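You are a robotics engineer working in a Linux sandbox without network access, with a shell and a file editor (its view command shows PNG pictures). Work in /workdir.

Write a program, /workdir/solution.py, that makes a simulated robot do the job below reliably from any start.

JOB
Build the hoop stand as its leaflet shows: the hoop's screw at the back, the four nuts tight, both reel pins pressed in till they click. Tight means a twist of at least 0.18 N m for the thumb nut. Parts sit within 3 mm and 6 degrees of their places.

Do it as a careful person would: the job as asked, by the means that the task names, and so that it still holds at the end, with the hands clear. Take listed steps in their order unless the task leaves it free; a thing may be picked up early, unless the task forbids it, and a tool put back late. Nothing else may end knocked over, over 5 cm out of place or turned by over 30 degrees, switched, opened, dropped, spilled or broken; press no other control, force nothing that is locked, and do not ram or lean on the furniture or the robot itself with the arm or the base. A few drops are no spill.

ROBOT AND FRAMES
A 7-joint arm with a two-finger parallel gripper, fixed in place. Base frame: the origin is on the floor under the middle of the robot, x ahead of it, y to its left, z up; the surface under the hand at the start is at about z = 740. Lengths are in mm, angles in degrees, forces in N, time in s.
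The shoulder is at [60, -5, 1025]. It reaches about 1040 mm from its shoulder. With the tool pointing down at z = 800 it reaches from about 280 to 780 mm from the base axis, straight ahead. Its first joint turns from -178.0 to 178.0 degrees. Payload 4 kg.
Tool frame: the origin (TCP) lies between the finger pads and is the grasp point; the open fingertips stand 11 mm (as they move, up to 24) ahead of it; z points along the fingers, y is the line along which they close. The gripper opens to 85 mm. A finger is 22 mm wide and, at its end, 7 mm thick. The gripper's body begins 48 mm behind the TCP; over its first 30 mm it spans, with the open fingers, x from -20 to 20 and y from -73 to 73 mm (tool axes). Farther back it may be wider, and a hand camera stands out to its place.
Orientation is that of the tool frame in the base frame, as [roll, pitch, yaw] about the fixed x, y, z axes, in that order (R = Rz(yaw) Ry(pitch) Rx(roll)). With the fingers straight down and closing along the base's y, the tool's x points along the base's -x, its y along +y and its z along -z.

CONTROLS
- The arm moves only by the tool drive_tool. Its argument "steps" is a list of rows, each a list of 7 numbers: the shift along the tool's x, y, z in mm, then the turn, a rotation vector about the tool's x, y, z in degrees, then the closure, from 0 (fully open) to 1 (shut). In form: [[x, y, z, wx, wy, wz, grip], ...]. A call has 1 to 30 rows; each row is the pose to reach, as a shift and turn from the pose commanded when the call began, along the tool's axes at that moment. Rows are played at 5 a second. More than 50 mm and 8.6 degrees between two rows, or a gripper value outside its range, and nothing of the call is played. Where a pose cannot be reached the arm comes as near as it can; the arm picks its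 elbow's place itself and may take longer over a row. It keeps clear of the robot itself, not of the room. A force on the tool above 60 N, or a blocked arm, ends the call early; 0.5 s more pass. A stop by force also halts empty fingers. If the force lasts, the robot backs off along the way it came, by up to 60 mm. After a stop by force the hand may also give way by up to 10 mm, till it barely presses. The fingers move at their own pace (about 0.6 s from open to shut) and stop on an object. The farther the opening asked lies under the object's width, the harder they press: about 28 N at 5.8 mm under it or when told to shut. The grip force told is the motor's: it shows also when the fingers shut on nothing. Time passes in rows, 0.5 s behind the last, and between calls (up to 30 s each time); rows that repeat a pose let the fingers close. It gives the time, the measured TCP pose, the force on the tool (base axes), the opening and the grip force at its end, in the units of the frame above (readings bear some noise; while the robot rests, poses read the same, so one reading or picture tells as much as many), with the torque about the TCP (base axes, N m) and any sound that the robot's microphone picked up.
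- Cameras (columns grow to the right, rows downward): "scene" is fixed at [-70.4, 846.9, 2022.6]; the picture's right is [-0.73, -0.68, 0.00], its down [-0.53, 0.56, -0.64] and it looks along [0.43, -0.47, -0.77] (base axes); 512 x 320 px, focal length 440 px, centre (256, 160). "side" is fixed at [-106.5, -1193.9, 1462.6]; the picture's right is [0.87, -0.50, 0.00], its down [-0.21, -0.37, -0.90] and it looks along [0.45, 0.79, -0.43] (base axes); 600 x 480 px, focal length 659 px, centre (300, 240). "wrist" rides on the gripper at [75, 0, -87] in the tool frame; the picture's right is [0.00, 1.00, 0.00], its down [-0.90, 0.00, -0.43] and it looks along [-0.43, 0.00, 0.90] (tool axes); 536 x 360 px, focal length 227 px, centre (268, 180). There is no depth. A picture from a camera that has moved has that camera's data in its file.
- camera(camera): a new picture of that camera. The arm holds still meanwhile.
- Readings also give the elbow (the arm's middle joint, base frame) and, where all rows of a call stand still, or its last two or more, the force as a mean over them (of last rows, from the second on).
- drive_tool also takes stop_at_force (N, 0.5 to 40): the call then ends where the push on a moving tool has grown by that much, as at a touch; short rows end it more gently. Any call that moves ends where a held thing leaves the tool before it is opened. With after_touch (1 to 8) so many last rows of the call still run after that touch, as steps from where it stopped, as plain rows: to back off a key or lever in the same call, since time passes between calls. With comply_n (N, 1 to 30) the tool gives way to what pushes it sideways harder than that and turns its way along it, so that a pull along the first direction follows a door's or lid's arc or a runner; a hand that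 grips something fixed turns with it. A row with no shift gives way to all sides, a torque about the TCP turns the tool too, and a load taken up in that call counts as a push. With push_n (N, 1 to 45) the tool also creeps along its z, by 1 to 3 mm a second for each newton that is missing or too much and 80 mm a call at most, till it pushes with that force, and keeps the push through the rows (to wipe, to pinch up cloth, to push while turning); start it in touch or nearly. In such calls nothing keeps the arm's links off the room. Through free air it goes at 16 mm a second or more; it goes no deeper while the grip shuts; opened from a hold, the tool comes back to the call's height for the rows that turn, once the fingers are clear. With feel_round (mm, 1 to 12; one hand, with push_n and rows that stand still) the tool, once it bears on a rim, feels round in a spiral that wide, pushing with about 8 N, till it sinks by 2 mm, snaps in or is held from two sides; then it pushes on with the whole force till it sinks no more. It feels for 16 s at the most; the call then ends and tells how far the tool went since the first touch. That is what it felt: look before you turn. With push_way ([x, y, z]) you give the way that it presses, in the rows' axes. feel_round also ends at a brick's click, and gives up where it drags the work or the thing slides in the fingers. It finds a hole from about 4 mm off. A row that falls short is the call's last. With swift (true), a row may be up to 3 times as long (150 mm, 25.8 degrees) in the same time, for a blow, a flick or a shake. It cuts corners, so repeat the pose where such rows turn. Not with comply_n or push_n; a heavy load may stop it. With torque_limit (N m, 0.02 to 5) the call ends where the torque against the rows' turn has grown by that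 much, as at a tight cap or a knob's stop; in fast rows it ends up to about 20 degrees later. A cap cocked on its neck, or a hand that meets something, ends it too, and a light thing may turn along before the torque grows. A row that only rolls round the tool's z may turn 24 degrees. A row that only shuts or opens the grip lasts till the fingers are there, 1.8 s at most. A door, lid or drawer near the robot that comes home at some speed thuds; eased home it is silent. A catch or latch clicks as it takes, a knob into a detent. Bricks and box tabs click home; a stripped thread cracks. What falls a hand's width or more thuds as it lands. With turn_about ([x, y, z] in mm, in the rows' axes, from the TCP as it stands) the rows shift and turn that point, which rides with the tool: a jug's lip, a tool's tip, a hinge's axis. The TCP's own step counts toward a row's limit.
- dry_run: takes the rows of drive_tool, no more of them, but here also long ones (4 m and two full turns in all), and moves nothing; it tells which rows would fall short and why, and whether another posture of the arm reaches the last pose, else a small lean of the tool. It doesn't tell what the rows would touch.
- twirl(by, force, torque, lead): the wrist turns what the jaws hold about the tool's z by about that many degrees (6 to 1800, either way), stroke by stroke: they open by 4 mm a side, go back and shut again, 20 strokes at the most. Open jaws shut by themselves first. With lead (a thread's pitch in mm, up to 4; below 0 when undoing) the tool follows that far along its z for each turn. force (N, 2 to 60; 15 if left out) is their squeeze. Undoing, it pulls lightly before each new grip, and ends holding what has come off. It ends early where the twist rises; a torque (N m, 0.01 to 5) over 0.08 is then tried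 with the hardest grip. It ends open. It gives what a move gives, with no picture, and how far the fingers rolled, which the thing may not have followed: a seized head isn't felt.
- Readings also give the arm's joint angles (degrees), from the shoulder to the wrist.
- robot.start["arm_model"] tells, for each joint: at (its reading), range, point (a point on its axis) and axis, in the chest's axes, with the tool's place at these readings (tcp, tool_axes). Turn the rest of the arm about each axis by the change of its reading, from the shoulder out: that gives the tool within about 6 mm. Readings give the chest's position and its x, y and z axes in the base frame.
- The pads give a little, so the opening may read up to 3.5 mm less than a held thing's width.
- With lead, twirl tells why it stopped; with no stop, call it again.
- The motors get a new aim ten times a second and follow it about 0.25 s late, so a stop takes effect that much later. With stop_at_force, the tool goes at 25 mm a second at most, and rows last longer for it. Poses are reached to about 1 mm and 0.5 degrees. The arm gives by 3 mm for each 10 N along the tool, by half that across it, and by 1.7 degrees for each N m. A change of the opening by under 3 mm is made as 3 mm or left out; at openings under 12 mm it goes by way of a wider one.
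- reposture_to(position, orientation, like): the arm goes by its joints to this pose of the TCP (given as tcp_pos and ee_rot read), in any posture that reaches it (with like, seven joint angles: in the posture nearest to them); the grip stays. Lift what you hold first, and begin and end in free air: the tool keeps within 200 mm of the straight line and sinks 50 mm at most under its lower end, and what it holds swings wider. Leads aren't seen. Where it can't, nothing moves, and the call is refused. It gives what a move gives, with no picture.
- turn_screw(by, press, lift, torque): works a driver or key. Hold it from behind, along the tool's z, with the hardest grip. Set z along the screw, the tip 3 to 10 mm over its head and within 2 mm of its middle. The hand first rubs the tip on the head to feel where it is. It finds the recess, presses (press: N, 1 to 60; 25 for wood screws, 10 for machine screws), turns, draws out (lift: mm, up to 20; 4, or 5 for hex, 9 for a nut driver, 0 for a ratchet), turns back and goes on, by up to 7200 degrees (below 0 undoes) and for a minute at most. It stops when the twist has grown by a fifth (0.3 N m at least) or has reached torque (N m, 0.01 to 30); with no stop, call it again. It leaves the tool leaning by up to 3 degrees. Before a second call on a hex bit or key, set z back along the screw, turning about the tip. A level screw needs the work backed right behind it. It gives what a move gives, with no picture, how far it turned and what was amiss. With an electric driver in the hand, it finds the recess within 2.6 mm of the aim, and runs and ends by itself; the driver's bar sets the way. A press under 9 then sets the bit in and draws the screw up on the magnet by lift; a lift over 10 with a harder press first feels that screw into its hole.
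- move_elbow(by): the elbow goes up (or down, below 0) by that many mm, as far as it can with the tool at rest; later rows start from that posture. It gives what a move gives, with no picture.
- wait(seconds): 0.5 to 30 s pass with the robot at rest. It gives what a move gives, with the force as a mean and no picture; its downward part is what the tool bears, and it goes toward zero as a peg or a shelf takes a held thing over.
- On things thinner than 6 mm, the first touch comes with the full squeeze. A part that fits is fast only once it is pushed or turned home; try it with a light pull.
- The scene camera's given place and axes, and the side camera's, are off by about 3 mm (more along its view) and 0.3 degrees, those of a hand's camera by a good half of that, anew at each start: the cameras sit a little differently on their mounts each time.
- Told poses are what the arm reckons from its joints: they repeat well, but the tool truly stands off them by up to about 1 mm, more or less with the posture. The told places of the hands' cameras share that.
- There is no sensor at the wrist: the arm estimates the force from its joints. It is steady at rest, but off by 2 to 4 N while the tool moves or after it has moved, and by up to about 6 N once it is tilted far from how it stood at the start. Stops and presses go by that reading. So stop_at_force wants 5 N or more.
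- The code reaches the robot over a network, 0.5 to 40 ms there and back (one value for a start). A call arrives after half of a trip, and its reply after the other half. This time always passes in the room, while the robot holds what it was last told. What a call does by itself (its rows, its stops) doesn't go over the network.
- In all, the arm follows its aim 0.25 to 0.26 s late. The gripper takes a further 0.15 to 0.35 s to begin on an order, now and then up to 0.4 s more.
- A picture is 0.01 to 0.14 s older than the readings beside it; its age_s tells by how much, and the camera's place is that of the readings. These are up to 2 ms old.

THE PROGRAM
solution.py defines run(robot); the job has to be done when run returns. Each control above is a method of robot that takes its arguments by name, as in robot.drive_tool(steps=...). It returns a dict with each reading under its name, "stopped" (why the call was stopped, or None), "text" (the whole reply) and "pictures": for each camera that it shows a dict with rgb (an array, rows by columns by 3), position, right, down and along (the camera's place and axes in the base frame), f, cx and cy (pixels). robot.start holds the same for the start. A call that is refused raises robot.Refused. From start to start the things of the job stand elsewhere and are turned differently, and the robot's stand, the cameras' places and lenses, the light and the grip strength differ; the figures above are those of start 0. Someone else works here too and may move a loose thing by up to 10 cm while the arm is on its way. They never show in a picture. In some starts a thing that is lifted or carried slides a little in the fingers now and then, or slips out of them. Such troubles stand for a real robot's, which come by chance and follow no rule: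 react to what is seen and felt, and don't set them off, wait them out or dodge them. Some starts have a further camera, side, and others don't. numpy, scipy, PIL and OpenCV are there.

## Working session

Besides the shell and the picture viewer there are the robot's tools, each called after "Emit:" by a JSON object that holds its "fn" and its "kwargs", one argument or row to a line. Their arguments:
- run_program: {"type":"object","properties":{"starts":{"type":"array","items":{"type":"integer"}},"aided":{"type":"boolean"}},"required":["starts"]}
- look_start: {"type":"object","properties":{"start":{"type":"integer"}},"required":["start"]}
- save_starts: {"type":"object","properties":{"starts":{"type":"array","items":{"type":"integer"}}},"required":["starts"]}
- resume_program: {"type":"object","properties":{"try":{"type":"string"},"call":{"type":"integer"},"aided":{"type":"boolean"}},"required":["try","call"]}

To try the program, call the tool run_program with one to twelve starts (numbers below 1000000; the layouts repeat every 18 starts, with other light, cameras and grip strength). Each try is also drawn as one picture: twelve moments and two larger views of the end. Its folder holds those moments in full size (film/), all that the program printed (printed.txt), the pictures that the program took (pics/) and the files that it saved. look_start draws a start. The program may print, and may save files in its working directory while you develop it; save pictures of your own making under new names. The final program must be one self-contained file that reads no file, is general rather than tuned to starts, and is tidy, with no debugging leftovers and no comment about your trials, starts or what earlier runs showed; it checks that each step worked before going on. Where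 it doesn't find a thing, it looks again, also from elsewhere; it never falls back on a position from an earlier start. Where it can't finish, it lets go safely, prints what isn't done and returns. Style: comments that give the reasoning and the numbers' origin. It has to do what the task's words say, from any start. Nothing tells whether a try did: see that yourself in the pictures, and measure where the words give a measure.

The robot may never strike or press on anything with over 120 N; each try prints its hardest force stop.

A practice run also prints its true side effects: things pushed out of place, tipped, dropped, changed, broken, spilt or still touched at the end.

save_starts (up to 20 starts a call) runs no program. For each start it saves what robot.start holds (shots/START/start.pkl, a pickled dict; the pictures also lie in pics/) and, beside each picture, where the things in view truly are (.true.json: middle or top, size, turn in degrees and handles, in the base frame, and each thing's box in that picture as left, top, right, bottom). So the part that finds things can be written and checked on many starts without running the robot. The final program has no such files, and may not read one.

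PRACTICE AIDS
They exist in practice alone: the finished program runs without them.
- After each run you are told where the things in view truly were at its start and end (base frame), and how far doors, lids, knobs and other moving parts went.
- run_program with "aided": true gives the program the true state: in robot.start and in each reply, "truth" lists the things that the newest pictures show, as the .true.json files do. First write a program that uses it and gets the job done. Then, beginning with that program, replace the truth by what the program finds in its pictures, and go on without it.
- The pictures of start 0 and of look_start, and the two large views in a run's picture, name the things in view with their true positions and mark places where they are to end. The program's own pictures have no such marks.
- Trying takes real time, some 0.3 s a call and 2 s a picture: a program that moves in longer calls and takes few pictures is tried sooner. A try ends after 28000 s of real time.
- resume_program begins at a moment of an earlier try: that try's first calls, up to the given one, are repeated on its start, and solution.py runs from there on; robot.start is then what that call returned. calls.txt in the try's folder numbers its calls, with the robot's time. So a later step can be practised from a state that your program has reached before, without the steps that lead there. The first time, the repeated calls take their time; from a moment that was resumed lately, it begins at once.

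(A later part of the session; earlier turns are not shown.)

View /workdir/v/a.png

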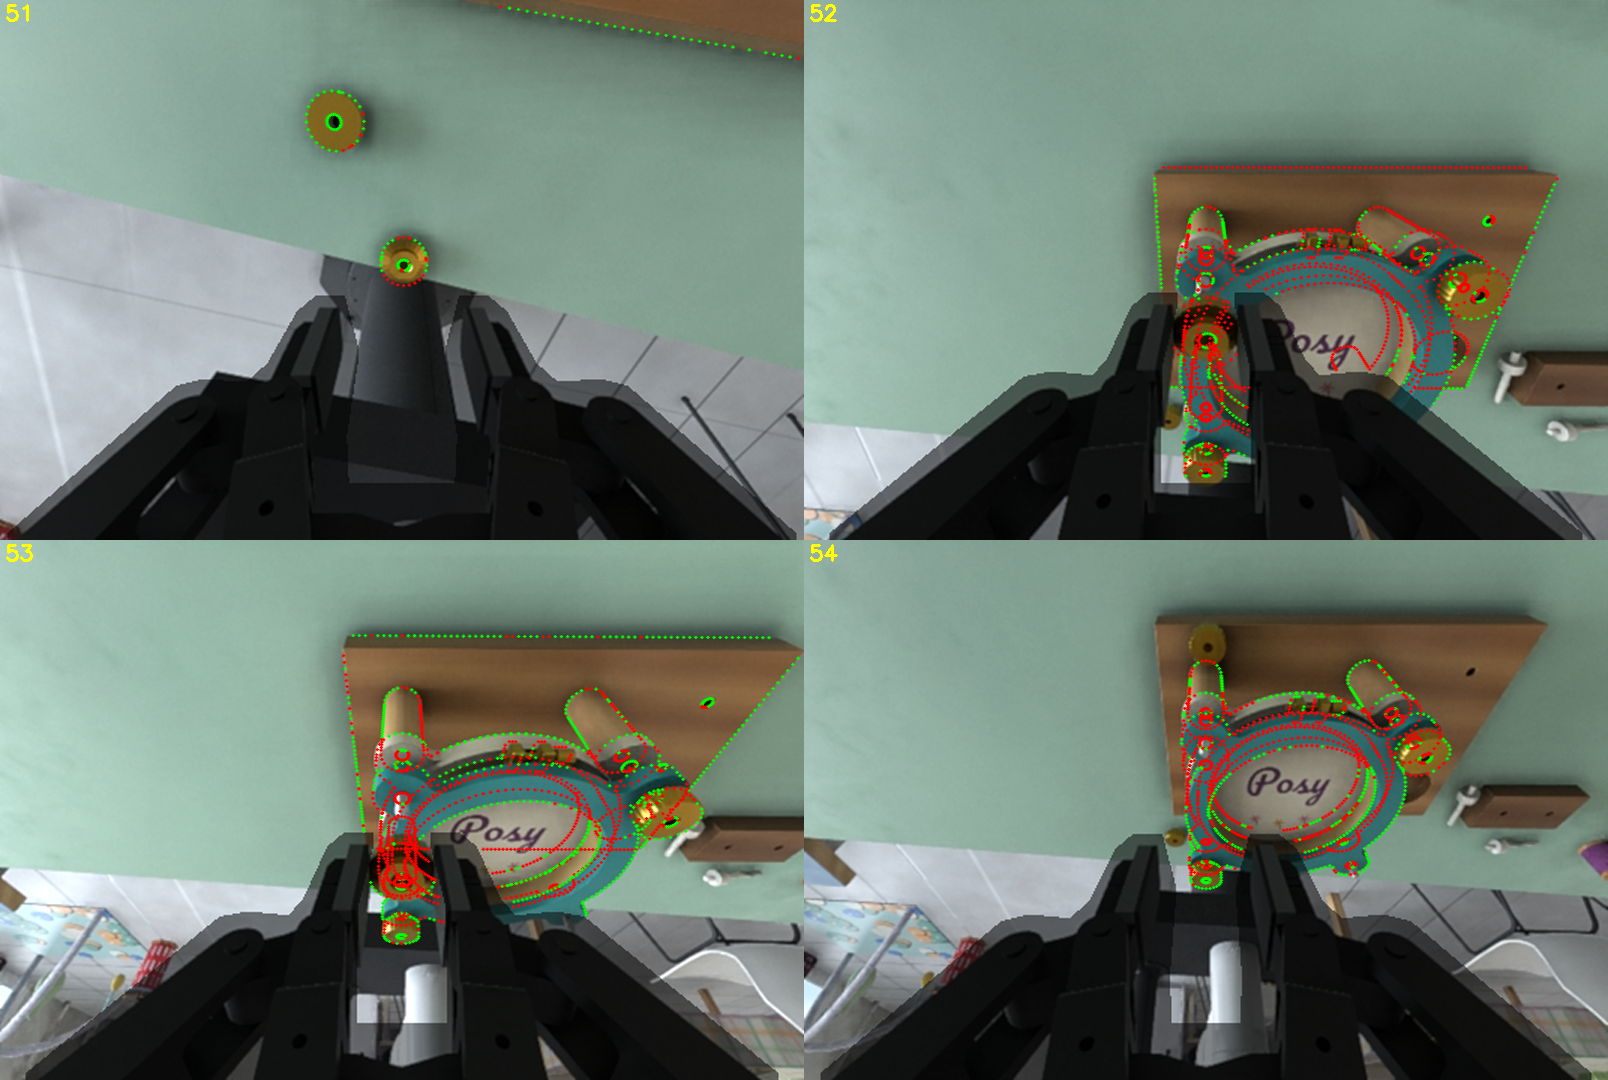

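```bash
cd /workdir && wc -l src/* && cat mk.sh && cat src/a_geom.py src/a_zdev.py src/b_parts.py
```

```text
  103 src/a_geom.py
   20 src/a_zdev.py
  134 src/b_parts.py
  210 src/c_view.py
  276 src/d_world.py
  179 src/e_arm.py
  258 src/f_plan.py
  499 src/g_job.py
 1679 total
#!/bin/bash
# mk.sh final | mk.sh 'python set expr for SKIP'
cd /workdir
if [ "$1" = final ]; then cat src/*.py | grep -v '#DEV$' > solution.py
else cat src/*.py > solution.py; echo "SKIP.update(${1:-()})" >> solution.py; fi
python -c "import ast;ast.parse(open('solution.py').read())" && wc -l solution.py
"""Builds the hoop stand in the order of its leaflet.

The hand camera surveys the table and keeps a model of every thing on it. Each part is gripped
where that model leaves room, measured again in the fingers over its place, and lowered by feel.
Lengths are in mm, angles in degrees, forces in N.
"""
import contextlib
import functools
import itertools

import cv2
import numpy as np
from scipy.spatial.transform import Rotation

TABLE = 740.0
UP = np.array([0.0, 0.0, 1.0])


class Trouble(Exception):
    """A step went wrong; it is worth a fresh look and another try."""


class Impasse(Exception):
    """The job cannot go on."""


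# ---------------------------------------------------------------- geometry

def rot(vector):
    """Rotation matrix of a rotation vector."""
    return cv2.Rodrigues(np.radians(np.asarray(vector, float)))[0]


def rotvec(matrix):
    return Rotation.from_matrix(matrix).as_rotvec(degrees=True)


def wrap(angle, period=360.0):
    return (angle + period / 2) % period - period / 2


def heading(angle):
    angle = np.radians(angle)
    return np.stack([np.cos(angle), np.sin(angle), 0 * angle], -1)


def bearing(vector):
    return float(np.degrees(np.arctan2(vector[1], vector[0])))


def apart(a, b):
    """Distance between two places as seen from above."""
    return float(np.hypot(a[0] - b[0], a[1] - b[1]))


class Pose:
    """A rigid frame: origin p, and axes in the columns of R."""

    def __init__(self, p, R=None):
        self.p = np.array(p, float)
        self.R = np.eye(3) if R is None else np.array(R, float)

    @staticmethod
    def flat(x, y, z, yaw=0.0):
        return Pose([x, y, z], rot([0, 0, yaw]))

    def __call__(self, points):
        return np.asarray(points, float) @ self.R.T + self.p

    def __matmul__(self, other):
        return Pose(self(other.p), self.R @ other.R)

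    def inverse(self):
        return Pose(-self.R.T @ self.p, self.R.T)

    def shifted(self, by):
        return Pose(self.p + by, self.R)

    def stepped(self, step):
        """This frame after a shift and a turn (six numbers) along its own axes."""
        return self @ Pose(step[:3], rot(step[3:]))

    def step_to(self, other):
        between = self.inverse() @ other
        return np.r_[between.p, rotvec(between.R)]

    def gap(self, other):
        """Distance and angle to another frame."""
        step = self.step_to(other)
        return np.linalg.norm(step[:3]), np.linalg.norm(step[3:])

    @property
    def yaw(self):
        return bearing(self.R[:, 0])

    @property
    def lean(self):
        """Angle between the frame's z and the vertical."""
        return float(np.degrees(np.arccos(np.clip(self.R[2, 2], -1, 1))))

    @property
    def lying(self):
        return 45 < self.lean < 135
import sys, pickle, time  #DEV
LOG = [sys.stdout]  #DEV
CLOCK = [0.0]  #DEV
def fmt(x):  #DEV
    if isinstance(x, Pose): return '<%.1f %.1f %.1f y%.1f l%.1f>' % (*x.p, x.yaw, x.lean)  #DEV
    if isinstance(x, np.ndarray): return '[' + ' '.join('%.2f' % v for v in x.ravel()) + ']'  #DEV
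    if isinstance(x, (float, np.floating)): return '%.2f' % x  #DEV
    return str(x)  #DEV
def note(*x):  #DEV
    if LOG[0]: print('%.0f' % CLOCK[0], *map(fmt, x), file=LOG[0], flush=True)  #DEV
MERITS = []  #DEV
PICTURES, CALLS, SNAPS, SKIP = [0], [0], {}, set()  #DEV
def trace(control, arguments, reply):  #DEV
    CLOCK[0] = reply['time']; CALLS[0] += 1  #DEV
    options = {k: v for k, v in arguments.items() if k != 'steps'}  #DEV
    if control != 'wait': note('      .', CALLS[0], control[:5], len(arguments.get('steps', '')), options or '', reply['tcp_pos'], reply['ee_rot'], 'F', reply['wrist_force'], 'w', reply['grip_width'], 'j3,7', reply['joint angles'][2], reply['joint angles'][6], (reply['stopped'] or '')[:70], reply.get('heard') or '', reply.get('fingers rolled', ''))  #DEV
def snapshot(job):  #DEV
    SNAPS[PICTURES[0]] = dict(tcp=(job.arm.pose.p, job.arm.pose.R), w=job.arm.width, mount=job.world.mount, mat=job.world.mat, held=job.held and job.held.kind.name, hold=job.held and (job.grip.hold.p, job.grip.hold.R),  #DEV
        things=[(t.kind.name, t.pose.p, t.pose.R, t.lost, t.place is not None) for t in job.world.things])  #DEV
    if LOG[0] not in (None, sys.stdout): pickle.dump(SNAPS, open('snaps.pkl', 'wb'))  #DEV


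# ---------------------------------------------------------------- shapes of the parts

class Solid:
    """An upright prism in a part's frame: round, perhaps with a bore, or oblong with these half sides."""

    def __init__(self, colour, low, high, radius=0.0, bore=0.0, half=None, at=(0, 0)):
        self.colour, self.low, self.high, self.radius, self.bore = colour, low, high, radius, bore
        self.half, self.at = half, np.r_[at, 0.0]
        if half is None:
            self.outward = heading(np.linspace(0, 360, max(24, int(1.6 * radius)), endpoint=False))
            self.rim = self.corners = self.at + radius * self.outward
            self.inner = self.at + bore * self.outward
            if bore:
                self.rim, self.outward = np.vstack([self.rim, self.inner]), np.vstack([self.outward, -self.outward])
        else:
            sides = [(angle, along) for angle in (0, 90, 180, 270)
                     for length in [half[angle % 180 == 0]] for along in np.linspace(-length, length, int(length / 2) + 4)[1:-1]]
            angles, along = np.array(sides).T
            self.outward = heading(angles)
            self.rim = self.at + self.outward * np.r_[half, 0] + heading(angles + 90) * along[:, None]
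            self.corners = self.at + np.array([[1, 1, 0], [-1, 1, 0], [-1, -1, 0], [1, -1, 0]]) * np.r_[half, 0]

    def distance(self, points):
        """From each point to the surface; below zero inside."""
        x, y, z = np.moveaxis(points - self.at, -1, 0)
        gaps = [np.maximum(self.low - z, z - self.high)]
        if self.half is not None:
            gaps += [np.abs(x) - self.half[0], np.abs(y) - self.half[1]]
        else:
            r = np.hypot(x, y)
            gaps.append(np.maximum(r - self.radius, self.bore - r) if self.bore else r - self.radius)
        return np.linalg.norm(np.maximum(gaps, 0), axis=0) + np.minimum(np.max(gaps, 0), 0)

    def ends(self, plan):
        return np.array([plan + self.low * UP, plan + self.high * UP])

    def outline(self, eye):
        """Rows of (point, way out of the material, way along the edge) on the outline seen from eye.

        An edge belongs to the outline where just one of its two faces is turned to the eye.
        """
        facing = ((eye - self.rim) * self.outward).sum(1) > 0
        rows = []
        for z, side in ((self.high, 1), (self.low, -1)):
            rim = np.stack([self.rim + z * UP, self.outward + side * UP, np.cross(UP, self.outward)], 1)
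            rows += list(rim[facing != (side * (eye[2] - z) > 0)])
        if self.half is None and apart(eye, self.at) > self.radius:
            spread = np.degrees(np.arccos(self.radius / apart(eye, self.at)))
            for way in heading(bearing(eye - self.at) + np.array([spread, -spread])):
                rows += [[self.at + self.radius * way + z * UP, way, UP] for z in np.arange(self.low + 2, self.high - 1, 2.5)]
        return np.reshape(rows, (-1, 3, 3))


class Kind:
    """A kind of thing: its solids, the mouths (x, y, z, radius) of its holes, and how it is handled.

    period: the turn about its z after which it looks the same, 0 if it is round. mark: a colour
    that tells it from others. grip: width and height of the place to pinch, and the height under
    which the fingertips may not go. wall: for a ring, the radius of that place and its bearings.
    tilt: how far the hand may lean when it puts the part in. lying: its pose on its side.
    reversible: either end may be its foot.
    """

    def __init__(self, name, solids, holes=(), count=1, period=0, mark=None, grip=None, wall=None,
                 tilt=0, lying=None, reversible=False):
        self.name, self.solids, self.count, self.period, self.mark = name, solids, count, period, mark
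        self.grip, self.wall, self.tilt, self.lying, self.reversible = grip, wall, tilt, lying, reversible
        self.holes = [Solid(None, z, z, radius, at=(x, y)) for x, y, z, radius in holes]
        self.colours = sorted({solid.colour for solid in solids if solid.colour})
        self.colour = "+".join(self.colours)
        self.height = max(solid.high for solid in solids if solid.colour)
        self.middle = UP * self.height / 2
        self.inverted = Pose(self.height * UP, rot([180, 0, 0]))
        self.points = np.vstack([end for solid in solids for end in solid.ends(solid.corners)])
        self.size = np.linalg.norm(self.points - self.middle, axis=1).max()

    def distance(self, points, colours=None):
        return np.min([solid.distance(points) for solid in self.solids if colours is None or solid.colour in colours], 0)


def on_side(height, radius, slope=0.0):
    """A round part lying along x with its foot ahead, the axis sloping down from the foot."""
    R = rot([0, -90 - slope, 0])
    return Pose(UP * radius - R[:, 2] * height, R)


def ring(name, colour, bore, hole, wall, rim=()):
    solids = [Solid(colour, 0, 9, 74, bore), *rim] + [Solid(colour, 0, 9, 14, at=lug) for lug in LUGS]
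    return Kind(name, solids, [(*lug, 9, hole) for lug in LUGS], period=90, grip=(74 - bore, 4, 2), tilt=26,
                wall=(wall, [side + off for side in (0, 90, 180, 270) for off in (0, -14, 14)]))


def reel(colour):
    solids = [Solid("wood", 0, 4, 16), Solid(colour, 4, 38, 15.5), Solid("wood", 38, 42, 16)]
    return Kind(colour + " reel", solids, [(0, 0, 42, 3.8), (0, 0, 0, 3.8)], mark=colour, grip=(32, 30, 8), tilt=21,
                lying=on_side(21, 16), reversible=True)


# The kit's sizes, measured in close pictures. In the base's frame x runs toward the reels and y
# to the back. The rods are 6 thick; they are given as 10 so that no point of the hand misses them.
LUGS = [(60, 60), (-60, -60), (-60, 60), (60, -60)]
MIDDLE = np.array([-40, 0])
RODS = MIDDLE + LUGS
BACK_HOLE, MIDDLE_HOLE, RECESS = (100, 62), (100, 8), (100, -56)

# The leaflet is known by its foot, at y = 0; it leans back by 29 degrees, here as six steps.
LEAFLET = Kind("leaflet", [Solid("other", 0, 2, half=(210, 30), at=(0, 30))]
               + [Solid(None, 0, 45 * k + 45, half=(210, 120 - 12.5 * k), at=(0, 120 + 12.5 * k)) for k in range(6)],
               period=360)
BASE = Kind("base", [Solid("wood", 0, 22, half=(135, 95))] + [Solid(None, 22, 123, 5, at=rod) for rod in RODS],
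            [(*BACK_HOLE, 22, 3.26), (*MIDDLE_HOLE, 22, 3.26), (*RECESS, 22, 23)], period=180)
BLOCK = Kind("pin block", [Solid("wood", 0, 20, half=(50, 25))], [(-25, 0, 20, 3.6), (25, 0, 20, 3.6)], period=180,
             grip=(50, 10, 6))
SEAT = ring("seat ring", "cream", 55.5, 3.55, 64.75, [Solid("cream", 0, 13, 74, 68.4)])
CLAMP = ring("clamp ring", "teal", 58.5, 3.65, 66.25)
HOOP = Kind("hoop", [Solid("wood", 0, 16, 66, 62), Solid("wood", 2, 16, 62, 58), Solid("cream", 1, 2, 58),
                     Solid("brass", 4, 12, half=(3, 6), at=(-7, 72)), Solid("brass", 4, 12, half=(3, 6), at=(7, 72)),
                     Solid("brass", 6, 10, half=(4.2, 3.4), at=(16, 73))], period=360, mark="brass",
            grip=(8, 10, 6), wall=(62, range(135, 406, 15)), tilt=26)
PILLAR = Kind("pillar", [Solid("wood", 0, 55, 11.7)], [(0, 0, 55, 3.45), (0, 0, 0, 3.45)], count=4,
              grip=(24, 44, 8), tilt=11, lying=on_side(27.5, 12), reversible=True)
NUT = Kind("thumb nut", [Solid("brass", 0, 4.6, 7), Solid("brass", 4.6, 14, 12.1)], [(0, 0, 14, 3.1), (0, 0, 0, 3.1)],
           count=4, grip=(25, 9, 3), tilt=3, lying=on_side(7, 12.1))
PIN = Kind("reel pin", [Solid("cream", 0, 10, 3), Solid("cream", 10, 20, 9), Solid("cream", 20, 70, 3)], count=2,
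           grip=(6, 48, 22), tilt=50, lying=on_side(20, 9, 7))
GREEN, PURPLE = reel("green"), reel("purple")
CUSHION = Kind("pincushion", [Solid("wood", 0, 22, 22)]
               + [Solid("red", 22, 22 + z, 21 * np.sqrt(1 - (z / 18) ** 2)) for z in (3, 7, 11, 14, 16.5)],
               mark="red", grip=(44, 20, 13), tilt=21, lying=on_side(11, 22))

# Large things are looked for first, so that their pixels cannot be taken for small ones.
KINDS = [BASE, LEAFLET, HOOP, SEAT, CLAMP, BLOCK, CUSHION, GREEN, PURPLE, PILLAR, NUT, PIN]
```

```bash
cd /workdir && cat src/c_view.py
```

```text
# ---------------------------------------------------------------- pictures

# Colours as (log R/G, log B/G) less those of the green mat, which takes out the light's cast
# and the exposure: middle and spread of each, measured on the parts.
COLOURS = {
    "mat": ((0.0, 0.0), (0.06, 0.06)),
    "cream": ((0.2, 0.02), (0.05, 0.07)),
    "wood": ((0.41, -0.25), (0.11, 0.11)),
    "teal": ((-0.5, 0.09), (0.2, 0.08)),
    "green": ((-0.24, -0.28), (0.12, 0.11)),
    "purple": ((0.66, 0.58), (0.25, 0.22)),
    "red": ((0.85, 0.01), (0.22, 0.09)),
    "brass": ((0.39, -0.85), (0.16, 0.2)),
}

# The left finger's outline in the hand camera's picture at four openings, from the knuckle over
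# the tip (eighth point) and down the pad's near edge; then the palm's.
FINGER_OUTLINES = {
    0: [32, 360, 186, 255, 202, 252, 232, 255, 238, 243, 247, 208, 257, 199, 267, 199, 267, 240, 265, 285, 260, 360],
    25: [20, 360, 150, 255, 166, 252, 195, 255, 206, 243, 222, 208, 233, 199, 244, 199, 234, 240, 233, 285, 233, 360],
    51: [5, 360, 112, 263, 128, 259, 158, 261, 175, 247, 196, 212, 208, 202, 220, 202, 200, 246, 200, 295, 207, 360],
    85: [-60, 360, 40, 286, 60, 283, 92, 283, 120, 267, 156, 223, 169, 212, 183, 212, 147, 266, 150, 308, 168, 360],
}
PALM_OUTLINE = [(165, 360), (205, 326), (268, 326), (268, 360)]


def hand_mask(shape, opening, holding):
    """1 where the hand camera sees past the hand, with 4 px to spare for the camera's seat."""
    finger = np.array([np.interp(opening, list(FINGER_OUTLINES), column)
                       for column in zip(*FINGER_OUTLINES.values())]).reshape(-1, 2)
    pad = np.vstack([finger[7:], finger[:6:-1] + [(20, 0), (20, 40), (18, 44), (9, 34)]])
    mask = np.ones(shape, np.uint8)
    for outline in [finger, PALM_OUTLINE] + ([] if holding else [pad]):
        cv2.fillPoly(mask, [np.int32(outline)], 0)
    return cv2.erode(mask & mask[:, ::-1], np.ones((9, 9), np.uint8)).astype(np.float32)


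def mat_tone(views):
    """Tone of the mat: the commonest pale green in these pictures."""
    tones = np.vstack([view.tone[view.clear > 0][::5] for view in views])
    green = -tones[:, 0] - tones[:, 1]
    tones = tones[(green > 0.14) & (green < 0.5) & (tones[:, 2] > 4.2)]
    if len(tones) < 500:
        raise Impasse("the green mat is not in sight")
    counts, reds, blues = np.histogram2d(tones[:, 0], tones[:, 1], 100, [[-0.6, 0.4]] * 2)
    red, blue = np.unravel_index(cv2.GaussianBlur(counts, (0, 0), 1.5).argmax(), counts.shape)
    return np.median(tones[np.abs(tones[:, :2] - [reds[red], blues[blue]]).max(1) < 0.06], 0)


class View:
    """A picture with its camera's place and a map of each colour; `opening` is for the hand camera."""

    def __init__(self, picture, opening=None, holding=False):
        axes = np.array([picture[key] for key in ("right", "down", "along")], float).T
        self.camera = self.told = Pose(picture["position"], Rotation.from_matrix(axes).as_matrix())
        self.f = picture["f"]
        self.centre = np.array([picture["cx"], picture["cy"]]) - 0.5
        self.rgb = picture["rgb"].astype(np.float32)
        self.shape = self.rgb.shape[:2]
        self.clear = np.ones(self.shape, np.float32) if opening is None else hand_mask(self.shape, opening, holding)
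        # log R/G, log B/G and log brightness; the 6 keeps black from blowing up.
        level = np.log(cv2.GaussianBlur(self.rgb, (0, 0), 0.7) + 6)
        self.tone = np.dstack([level[..., 0] - level[..., 1], level[..., 2] - level[..., 1], level.mean(2)])
        self.maps = {}

    def sort_colours(self, mat):
        tone = self.tone - mat
        misfit = np.array([(((tone[..., :2] - np.float32(middle)) / np.float32(spread)) ** 2).sum(2)
                           for middle, spread in COLOURS.values()])
        best = np.where(misfit.min(0) < 9, misfit.argmin(0), -1)
        self.maps = {name: (best == i).astype(np.float32) for i, name in enumerate(COLOURS)}
        self.maps["cream"] *= tone[..., 2] > -0.6
        self.maps["other"] = 1 - self.maps["mat"]

    def colour(self, name):
        """1 where this colour is the likeliest, 0 elsewhere. Names may be joined by '+'."""
        if name not in self.maps:
            self.maps[name] = np.max([self.maps[key] for key in name.split("+")], 0)
        return self.maps[name]

    def project(self, points, camera=None):
        camera = camera or self.camera
        local = (np.asarray(points, float) - camera.p) @ camera.R
        return np.clip(self.centre + self.f * local[..., :2] / np.maximum(local[..., 2:], 1.0), -9999, 9999)

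    def plane(self, corner, step, z):
        """Homography from the cells of a level grid at height z to pixels."""
        lens = np.array([[self.f, 0, self.centre[0]], [0, self.f, self.centre[1]], [0, 0, 1]])
        return lens @ self.camera.R.T @ np.column_stack([[step, 0, 0], [0, step, 0], np.r_[corner, z] - self.camera.p])

    def silhouette(self, kind, pose, colour=None):
        """1 on the pixels that the thing covers, or its solids of one colour do."""
        mask = np.zeros(self.shape, np.uint8)
        for solid in kind.solids:
            if colour in (None, solid.colour):
                outlines = [cv2.convexHull(np.float32(self.project(pose(solid.ends(solid.corners))).reshape(-1, 2)))]
                if solid.bore:
                    mouths = np.float32(self.project(pose(solid.ends(solid.inner))))
                    through = cv2.intersectConvexConvex(*map(cv2.convexHull, mouths))[1]
                    if through is not None and np.abs(through).max() < 1e4:
                        outlines.append(through)
                cv2.fillPoly(mask, [np.int32(outline * 16) for outline in outlines], 1, shift=4)
        return mask

    def sight(self, kind, pose):
        """The share of the thing's outline that is in the picture and not behind the hand."""
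        return float(sample(self.clear, self.project(pose(kind.points))[None]).mean())


def sample(image, pixels, method=cv2.INTER_LINEAR):
    """Values of an image at a two-dimensional array of pixels; 0 outside it."""
    pixels = pixels.astype(np.float32)
    return cv2.remap(image, pixels[..., 0], pixels[..., 1], method)


# ---------------------------------------------------------------- fitting outlines

def find_edges(view, camera, kind, pose, window, lenient):
    """Looks for each point of a thing's outline and holes within `window` px of where it should be.

    Returns the points that are in sight, their normals in the picture, the pixels at which the
    edge was found, and whether it was. An outline has the solid's colour on its inner side only
    (if lenient, a strong edge may have it on both); a hole is darker than the face round it.
    """
    eye = pose.inverse()(camera.p)
    groups = [(colour, np.vstack([solid.outline(eye) for solid in kind.solids if solid.colour == colour]))
              for colour in kind.colours]
    groups += [(None, np.stack([hole.rim + hole.high * UP, -hole.outward, np.cross(UP, hole.outward)], 1))
               for hole in kind.holes if (eye[2] - hole.high) * (1 if hole.high else -1) > 0.4 * apart(eye, hole.at)]
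    # Profiles across the edge run in quarter pixels; `gap` samples (1.75 px) is clear of the blur.
    gap = 7
    offsets = np.arange(-int(4 * window) - gap, int(4 * window) + gap + 1) / 4
    results = []
    for colour, rows in groups:
        points, outward, along = rows.swapaxes(0, 1)
        pixels = view.project(pose(points), camera)
        tangent = view.project(pose(points + 0.1 * along), camera) - pixels
        normal = tangent[:, ::-1] * [1, -1] / (np.linalg.norm(tangent, axis=1)[:, None] + 1e-9)
        normal *= np.sign(((view.project(pose(points + 0.1 * outward), camera) - pixels) * normal).sum(1))[:, None]
        grid = pixels[:, None] + offsets[None, :, None] * normal[:, None]
        seen = sample(view.clear, grid).min(1) > 0.99
        profile = cv2.GaussianBlur(sample(view.rgb, grid, cv2.INTER_CUBIC), (0, 1), 2.0, sigmaY=1e-3)
        slope = np.gradient(profile, axis=1)[:, gap:-gap] * 4
        if colour is None:
            strength, gate = np.maximum(-slope.sum(2) / np.sqrt(3), 0), 1.0
        else:
            change = profile[:, 2 * gap:] - profile[:, :-2 * gap]
            strength = np.maximum((slope * change).sum(2) / (np.linalg.norm(change, axis=2) + 1e-6), 0)
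            own = sample(view.colour(colour), grid)
            gate = own[:, :-2 * gap] * (1 - (0.6 if lenient else 1.0) * own[:, 2 * gap:])
            seen &= sample(view.silhouette(kind, pose, colour), (view.project(pose(points)) + 1.7 * normal)[None])[0] == 0
        peak = np.zeros(strength.shape, bool)
        peak[:, 1:-1] = (strength[:, 1:-1] >= strength[:, :-2]) & (strength[:, 1:-1] > strength[:, 2:])
        merit = strength * gate * peak * np.exp(-0.5 * (offsets[gap:-gap] / window) ** 2)
        best, index = np.clip(merit.argmax(1), 1, merit.shape[1] - 2), np.arange(len(points))
        left, middle, right = (strength[index, best + k] for k in (-1, 0, 1))
        offset = offsets[gap + best] + np.clip((right - left) / (4 * middle - 2 * left - 2 * right + 1e-6), -1, 1) / 4
        found = merit[index, best] > 2.0
        results.append((points[seen], normal[seen], (pixels + offset[:, None] * normal)[seen], found[seen]))
    return [np.concatenate(column) for column in zip(*results)]


class Fit:
    """A thing's pose, the share and the count of its edge points in sight that agree with it."""

    def __init__(self, pose, share=0.0, count=0, mount=None):
        self.pose, self.share, self.count, self.mount = pose, share, count, mount


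def fit_edges(views, kind, pose, leeway, windows=(4, 2.5, 1.5, 1.5), frame=None, lenient=False, calibrate=False):
    """Moves a thing until its edges lie on those in the pictures.

    leeway: how far the pose may be off along and about the axes of `frame`, by default level axes
    at the thing's middle. With calibrate, the camera's seat on the hand is fitted as well; its
    leeway is what the task gives for it.
    """
    frame = frame or Pose(pose(kind.middle))
    inside = frame.inverse() @ pose
    leeway = np.r_[leeway, np.array([1.8, 1.8, 3.0, 0.2, 0.2, 0.2]) * calibrate]
    free = np.flatnonzero(leeway)
    state = np.zeros(12)

    def placed(state):
        return (frame.stepped(state[:6]) @ inside,
                [view.told.stepped(state[6:]) if calibrate else view.camera for view in views])

    def misses(state):
        now, cameras = placed(state)
        return np.concatenate([((view.project(now(points), camera) - pixels) * normal).sum(1)
                               for view, camera, (points, normal, pixels, _) in zip(views, cameras, marks)])

    if not views:
        return Fit(pose)
    for window in windows:
        now, cameras = placed(state)
        marks = [find_edges(view, camera, kind, now, window, lenient) for view, camera in zip(views, cameras)]
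        found = np.concatenate([mark[3] for mark in marks])
        if found.sum() < 8:
            return Fit(pose)
        for softness in (window, window / 2, window / 4):
            miss = misses(state)
            slopes = np.array([(misses(state + 0.01 * np.eye(12)[i]) - miss) / 0.01 for i in free]).T
            # Neighbouring points share their errors, so each counts as if it were 0.7 px off.
            weight = found / (1 + (miss / softness) ** 2) ** 2 / 0.7 ** 2
            normal = slopes.T @ (weight[:, None] * slopes) + np.diag(leeway[free] ** -2.0)
            state[free] -= np.linalg.solve(normal, slopes.T @ (weight * miss) + state[free] / leeway[free] ** 2)
    good = found & (np.abs(misses(state)) < 0.8)
    return Fit(placed(state)[0], float(good.mean()), int(good.sum()), state[6:])
```

```bash
cd /workdir && cat src/d_world.py
```

```text
# ---------------------------------------------------------------- the things on the table

STEP = 2.5  # cell of the plans of the table; about a pixel of a survey picture
HALF_TURN = Pose.flat(0, 0, 0, 180)


class Thing:
    """One thing on the table. A lost one keeps its last pose, so that the hand still avoids it.

    place: its pose in the base's frame once it is built in. failures: tool poses in which a grip on it failed.
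    """

    def __init__(self, kind, pose):
        self.kind, self.pose, self.lost, self.place, self.failures = kind, pose, False, None, []

    @property
    def middle(self):
        return self.pose(self.kind.middle)


class Chart:
    """Pictures laid over each other on level planes: they agree only where a surface really is."""

    def __init__(self, views, corner, size):
        self.views, self.corner, self.size = views, np.array(corner, float), size
        x, y = np.meshgrid(corner[0] + STEP * np.arange(size[0]), corner[1] + STEP * np.arange(size[1]))
        self.weights = [np.float32(300 ** 2 / ((x - eye[0]) ** 2 + (y - eye[1]) ** 2 + (TABLE - eye[2]) ** 2))
                        for eye in (view.camera.p for view in views)]
        self.unexplained = [view.clear.copy() for view in views]

    def explain(self, thing):
        """Sets aside the pixels that a known thing accounts for."""
        for view, unexplained in zip(self.views, self.unexplained):
            if thing.kind is LEAFLET:
                covered = view.silhouette(LEAFLET, thing.pose)
            else:
                covered = view.silhouette(thing.kind, thing.pose) * view.colour(thing.kind.colour)
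            unexplained *= 1 - cv2.dilate(covered, np.ones((5, 5), np.uint8))

    def layer(self, colour, z):
        """For each cell at height z, the share of the pictures that show this colour there.

        A picture in which a known thing is in the way counts a quarter.
        """
        total = 0
        for view, weight, unexplained in zip(self.views, self.weights, self.unexplained):
            votes = np.dstack([view.colour(colour) * unexplained, 0.75 * unexplained + 0.25 * view.clear])
            total = total + weight[..., None] * cv2.warpPerspective(
                votes, view.plane(self.corner, STEP, z), self.size, flags=cv2.INTER_LINEAR | cv2.WARP_INVERSE_MAP)
        return total[..., 0] / (total[..., 1] + 0.01)

    def candidates(self, kind, rest, allowed):
        """The best few poses like `rest`, shifted and turned on the table, with their scores.

        A pose scores by the thing's colour within its cross-sections and by the lack of it round them.
        """
        lying = rest.lying
        levels = [rest(kind.middle)[2]] if lying or kind.height < 30 else [rest.p[2] + 4, rest.p[2] + kind.height - 4]
        if kind in (PIN, HOOP) and not lying:
            levels = [rest.p[2] + (17 if kind is PIN else 2)]  # the collar, the cloth
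        layers = [self.layer(kind.colour, z) for z in levels]
        marks = self.layer(kind.mark, rest(kind.middle)[2]) if kind.mark else None
        reach = int((kind.size + 12) / STEP)
        cells = np.stack(np.meshgrid(*[STEP * np.arange(-reach, reach + 1)] * 2, [0.0]), -1)[:, :, 0]
        period = (180 if kind.reversible else 360) if lying else kind.period
        yaws = np.arange(0, max(period, 1), 5 if kind.size > 60 else 10)
        if kind is LEAFLET:  # it faces the robot
            yaws = yaws[heading(yaws + 90)[:, :2] @ (self.corner + STEP * np.array(self.size) / 2) > 0]
        best, turns = np.zeros(allowed.shape, np.float32), np.zeros(allowed.shape)
        for yaw in yaws:
            into = (Pose.flat(0, 0, 0, yaw) @ rest).inverse()
            score = 0
            for z, layer in zip(levels, layers):
                depth = kind.distance(into(cells + z * UP), kind.colours)
                inside, outside = depth < 0.5, (depth < 10) & (kind.distance(into(cells + z * UP)) > 2.5)
                kernel = inside / inside.sum() - outside / outside.sum()
                score = score + cv2.filter2D(layer, -1, kernel, borderType=cv2.BORDER_CONSTANT) / len(levels)
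            if kind.mark:
                inside = np.min([kind.distance(into(cells + z * UP), [kind.mark])
                                 for z in rest(kind.middle)[2] + np.array([0, 5])], 0) < 1
                marked = cv2.filter2D(marks, -1, inside / inside.sum(), borderType=cv2.BORDER_CONSTANT)
                score = score * np.minimum(marked / 0.1, 1) + 0.1 * marked
            turns[score > best] = yaw
            best = np.maximum(best, score)
        best *= allowed
        for _ in range(3):
            row, column = np.unravel_index(best.argmax(), best.shape)
            if best[row, column] > 0.2:
                yield best[row, column], Pose.flat(*(self.corner + STEP * np.array([column, row])), 0, turns[row, column]) @ rest
            cv2.circle(best, (int(column), int(row)), int(0.6 * kind.size / STEP), 0, -1)


class World:
    """The table and what stands on it, kept up to date from the hand camera's pictures.

    mirages: places at which the jaws were shut on a thing and found nothing.
    """

    def __init__(self, views):
        self.things, self.mirages, self.mount, self.mat = [], [], np.zeros(6), mat_tone(views)
        for view in views:
            self.adopt(view)
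        # The table is the hull of the largest patch of mat within the arm's reach.
        chart = Chart(views, (-700, -1200), (800, 960))
        mat = cv2.morphologyEx(np.uint8(chart.layer("mat", TABLE) > 0.4), cv2.MORPH_OPEN, np.ones((5, 5), np.uint8))
        patches = cv2.findContours(mat, cv2.RETR_EXTERNAL, cv2.CHAIN_APPROX_SIMPLE)[0]
        if not patches:
            raise Impasse("the table is not in sight")
        hull = cv2.convexHull(max(patches, key=cv2.contourArea))
        left, top, *size = cv2.boundingRect(hull)
        self.corner, self.size = chart.corner + STEP * np.array([left - 2, top - 2]), (size[0] + 4, size[1] + 4)
        self.table = cv2.fillPoly(np.zeros(self.size[::-1], np.uint8), [hull - [left - 2, top - 2]], 1)

    @property
    def centre(self):
        return self.corner + STEP * np.mean(np.nonzero(self.table), 1)[::-1]

    def adopt(self, view):
        view.camera = view.told.stepped(self.mount)
        view.sort_colours(self.mat)
        return view

    def all(self, kind):
        return [thing for thing in self.things if thing.kind is kind]

    @property
    def base(self):
        return self.all(BASE)[0]

    def missing(self):
        return [kind for kind in KINDS if sum(not thing.lost for thing in self.all(kind)) < kind.count]

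    def move(self, thing, pose):
        """Gives a thing its new pose; the parts that are built in go along with the base."""
        thing.pose, thing.lost = pose, False
        for part in self.things:
            if thing.kind is BASE and part.place is not None:
                part.pose = pose @ part.place

    def distances(self, points, skip=None):
        """For each solid that comes near, its distance from each of the points."""
        low, high = points.min(0) - 30, points.max(0) + 30
        for thing in self.things:
            if thing is not skip and np.linalg.norm(np.clip(thing.middle, low, high) - thing.middle) < thing.kind.size:
                local = thing.pose.inverse()(points)
                yield from (solid.distance(local) for solid in thing.kind.solids)

    def rests(self, kind):
        """The ways in which a loose thing may rest, each with the cells in which it may."""
        def top_of(thing):
            plan = (thing.pose(thing.kind.solids[0].corners)[:, :2] - self.corner) / STEP
            return cv2.fillPoly(np.zeros_like(self.table), [np.int32(plan)], 1)

        grounds = [(TABLE, self.table)]
        if kind.grip and kind not in (PILLAR, BLOCK):
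            grounds += [(TABLE + BASE.height, top_of(base)) for base in self.all(BASE)]
        if kind.lying:  # a small part may have fallen onto the cloth
            grounds += [(hoop.pose.p[2] + 2, top_of(hoop)) for hoop in self.all(HOOP) if hoop.place]
        if kind is PIN:
            yield from ((Pose((TABLE + 10) * UP), top_of(block)) for block in self.all(BLOCK))
        for z, cells in grounds:
            if kind is not PIN:
                yield Pose(z * UP), cells
            if kind.lying:
                yield kind.lying.shifted(z * UP), cells
            if kind is NUT:
                yield kind.inverted.shifted(z * UP), cells

    @staticmethod
    def measure(views, kind, pose, leeway=5.0):
        """Fits a resting thing in the four pictures that show it best."""
        views = sorted((view for view in views if view.sight(kind, pose) > 0.3),
                       key=lambda view: np.linalg.norm(view.camera.p - pose.p) / view.sight(kind, pose))[:4]
        turn = 6.0 if kind.period or pose.lying else 0.0
        return fit_edges(views, kind, pose, [leeway, leeway, 0, 0, 0, turn], (8, 4, 2, 1.5) if leeway > 2 else (3, 1.5))

    def search(self, views, kinds=KINDS):
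        """Looks in these pictures for every thing of these kinds that is missing."""
        chart = Chart(views, self.corner, self.size)
        for view, unexplained in zip(views, chart.unexplained):
            unexplained *= cv2.warpPerspective(self.table, view.plane(self.corner, STEP, TABLE), view.shape[::-1])
        for thing in self.things:
            if not thing.lost:
                chart.explain(thing)
        for kind in kinds:
            while kind in self.missing():
                found = [self.judge(views, kind, score, pose) for rest, cells in self.rests(kind)
                         for score, pose in chart.candidates(kind, rest, cells)]
                merit, pose = max(found, key=lambda pair: pair[0], default=(0, None))
                note('found', kind.name, [round(float(m), 2) for m, _ in found], pose); MERITS.append((kind.name, [round(float(m), 2) for m, p in found if p is pose or apart(p.p, pose.p) < 15]))  #DEV
                if merit < 0.4:
                    break
                if len(self.all(kind)) < kind.count:
                    self.things.append(Thing(kind, pose))
                    thing = self.things[-1]
                else:
                    thing = min((old for old in self.all(kind) if old.lost), key=lambda old: apart(old.pose.p, pose.p))
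                self.move(thing, pose)
                chart.explain(thing)

    def judge(self, views, kind, score, pose):
        """Merit and exact pose of a candidate."""
        if kind is LEAFLET:
            return score, pose
        if kind is BASE and self.all(BASE) and self.base.pose.gap(pose)[1] > 90:
            pose = pose @ HALF_TURN
        fit = self.measure(views, kind, pose)
        middle = fit.pose(kind.middle)
        if any(other.kind.distance(other.pose.inverse()(middle)) < 0 for other in self.things if not other.lost):
            return 0.0, pose
        # Only pins are laid out on their sides; anything else is taken as fallen on clear evidence alone.
        doubt = 0.9 if pose.lean > 45 and kind is not PIN else 1.0
        doubt *= 0.75 ** sum(apart(middle, mirage) < 12 for mirage in self.mirages)
        return np.sqrt(score * fit.share) * doubt, fit.pose

    def refit(self, view, thing, leaning):
        """Measures a thing again in one close picture; False if its edges aren't there.

        A leaning hand's camera is not quite at its told height, which must not pass for a shift of the base.
        """
        kind, pose = thing.kind, thing.pose
        turn, rise = 6.0 if kind.period or pose.lying else 0.0, 2.0 if leaning and kind is BASE else 0.0
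        fit = fit_edges([view], kind, pose, [1.5, 1.5, rise, 0, 0, turn / 4], (3, 2, 1.5))
        # Wider searches must do clearly better. Only its small screw tells the hoop's turn.
        for yaw in (0, 10, -10, 20, -20) if kind is HOOP else (0,):
            wide = fit_edges([view], kind, pose @ Pose.flat(0, 0, 0, yaw), [5, 5, rise, 0, 0, turn], (10, 5, 2.5, 1.5))
            if wide.count > fit.count + (4 if kind is HOOP else 0.15 * fit.count):
                fit = wide
        note('  refit', kind.name, fit.share, fit.count, fit.pose.p - pose.p, wrap(fit.pose.yaw - pose.yaw))  #DEV
        good = fit.count >= 12 and fit.share > (0.3 if kind is BASE else 0.45)
        if good:
            self.move(thing, Pose([*fit.pose.p[:2], pose.p[2]], fit.pose.R))
        return good

    def notice_losses(self, view, sure=()):
        """Marks as lost the loose things that have left bare mat behind."""
        for thing in self.things:
            kind = thing.kind
            if not (thing.lost or thing in sure or kind is LEAFLET) and thing.place is None and view.sight(kind, thing.pose) > 0.6:
                covered = np.max([view.silhouette(kind, thing.pose, colour) for colour in kind.colours], 0)
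                covered = cv2.erode(covered, np.ones((3, 3), np.uint8)) * view.clear
                bare = (covered * view.colour("mat")).sum() / max(covered.sum(), 1)
                thing.lost = covered.sum() > 100 and bare > (0.08 if kind is BASE else 0.5)
                if thing.lost: note('lost', kind.name, thing.pose, bare)  #DEV

    def review(self, view, target, held, leaning):
        """Brings the near things up to date from one picture. The target is lost unless its edges are found."""
        def near(thing):
            if thing.kind is BASE:
                return apart(thing.middle, view.camera.p) < 250
            return (thing.place is None and thing.kind is not LEAFLET and view.sight(thing.kind, thing.pose) > 0.5
                    and np.linalg.norm(thing.middle - view.camera.p) < 250 + thing.kind.size)

        sure = [thing for thing in self.things if thing is held
                or not thing.lost and (thing is target or near(thing)) and self.refit(view, thing, leaning)]
        self.notice_losses(view, sure)
        if target and target not in sure:
            target.lost = True
        kinds = [kind for kind in self.missing() if kind is not LEAFLET]
        if kinds:
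            self.search([view], kinds)

    def calibrate(self, views):
        """Finds the camera's seat on the hand from pictures of the base with the hand turned several ways.

        These close pictures also tell, by the holes, which way round the base stands.
        """
        fit = max((fit_edges(views, BASE, pose, [3, 3, 0.5, 0, 0, 1], (6, 3, 2, 1.5), calibrate=True)
                   for pose in (self.base.pose, self.base.pose @ HALF_TURN)), key=lambda way: way.count)
        note('calibrate', fit.pose, fit.share, fit.mount)  #DEV
        if fit.share > 0.4:
            self.mount = fit.mount
            self.move(self.base, Pose([*fit.pose.p[:2], TABLE], fit.pose.R))
        return fit.share > 0.4
```

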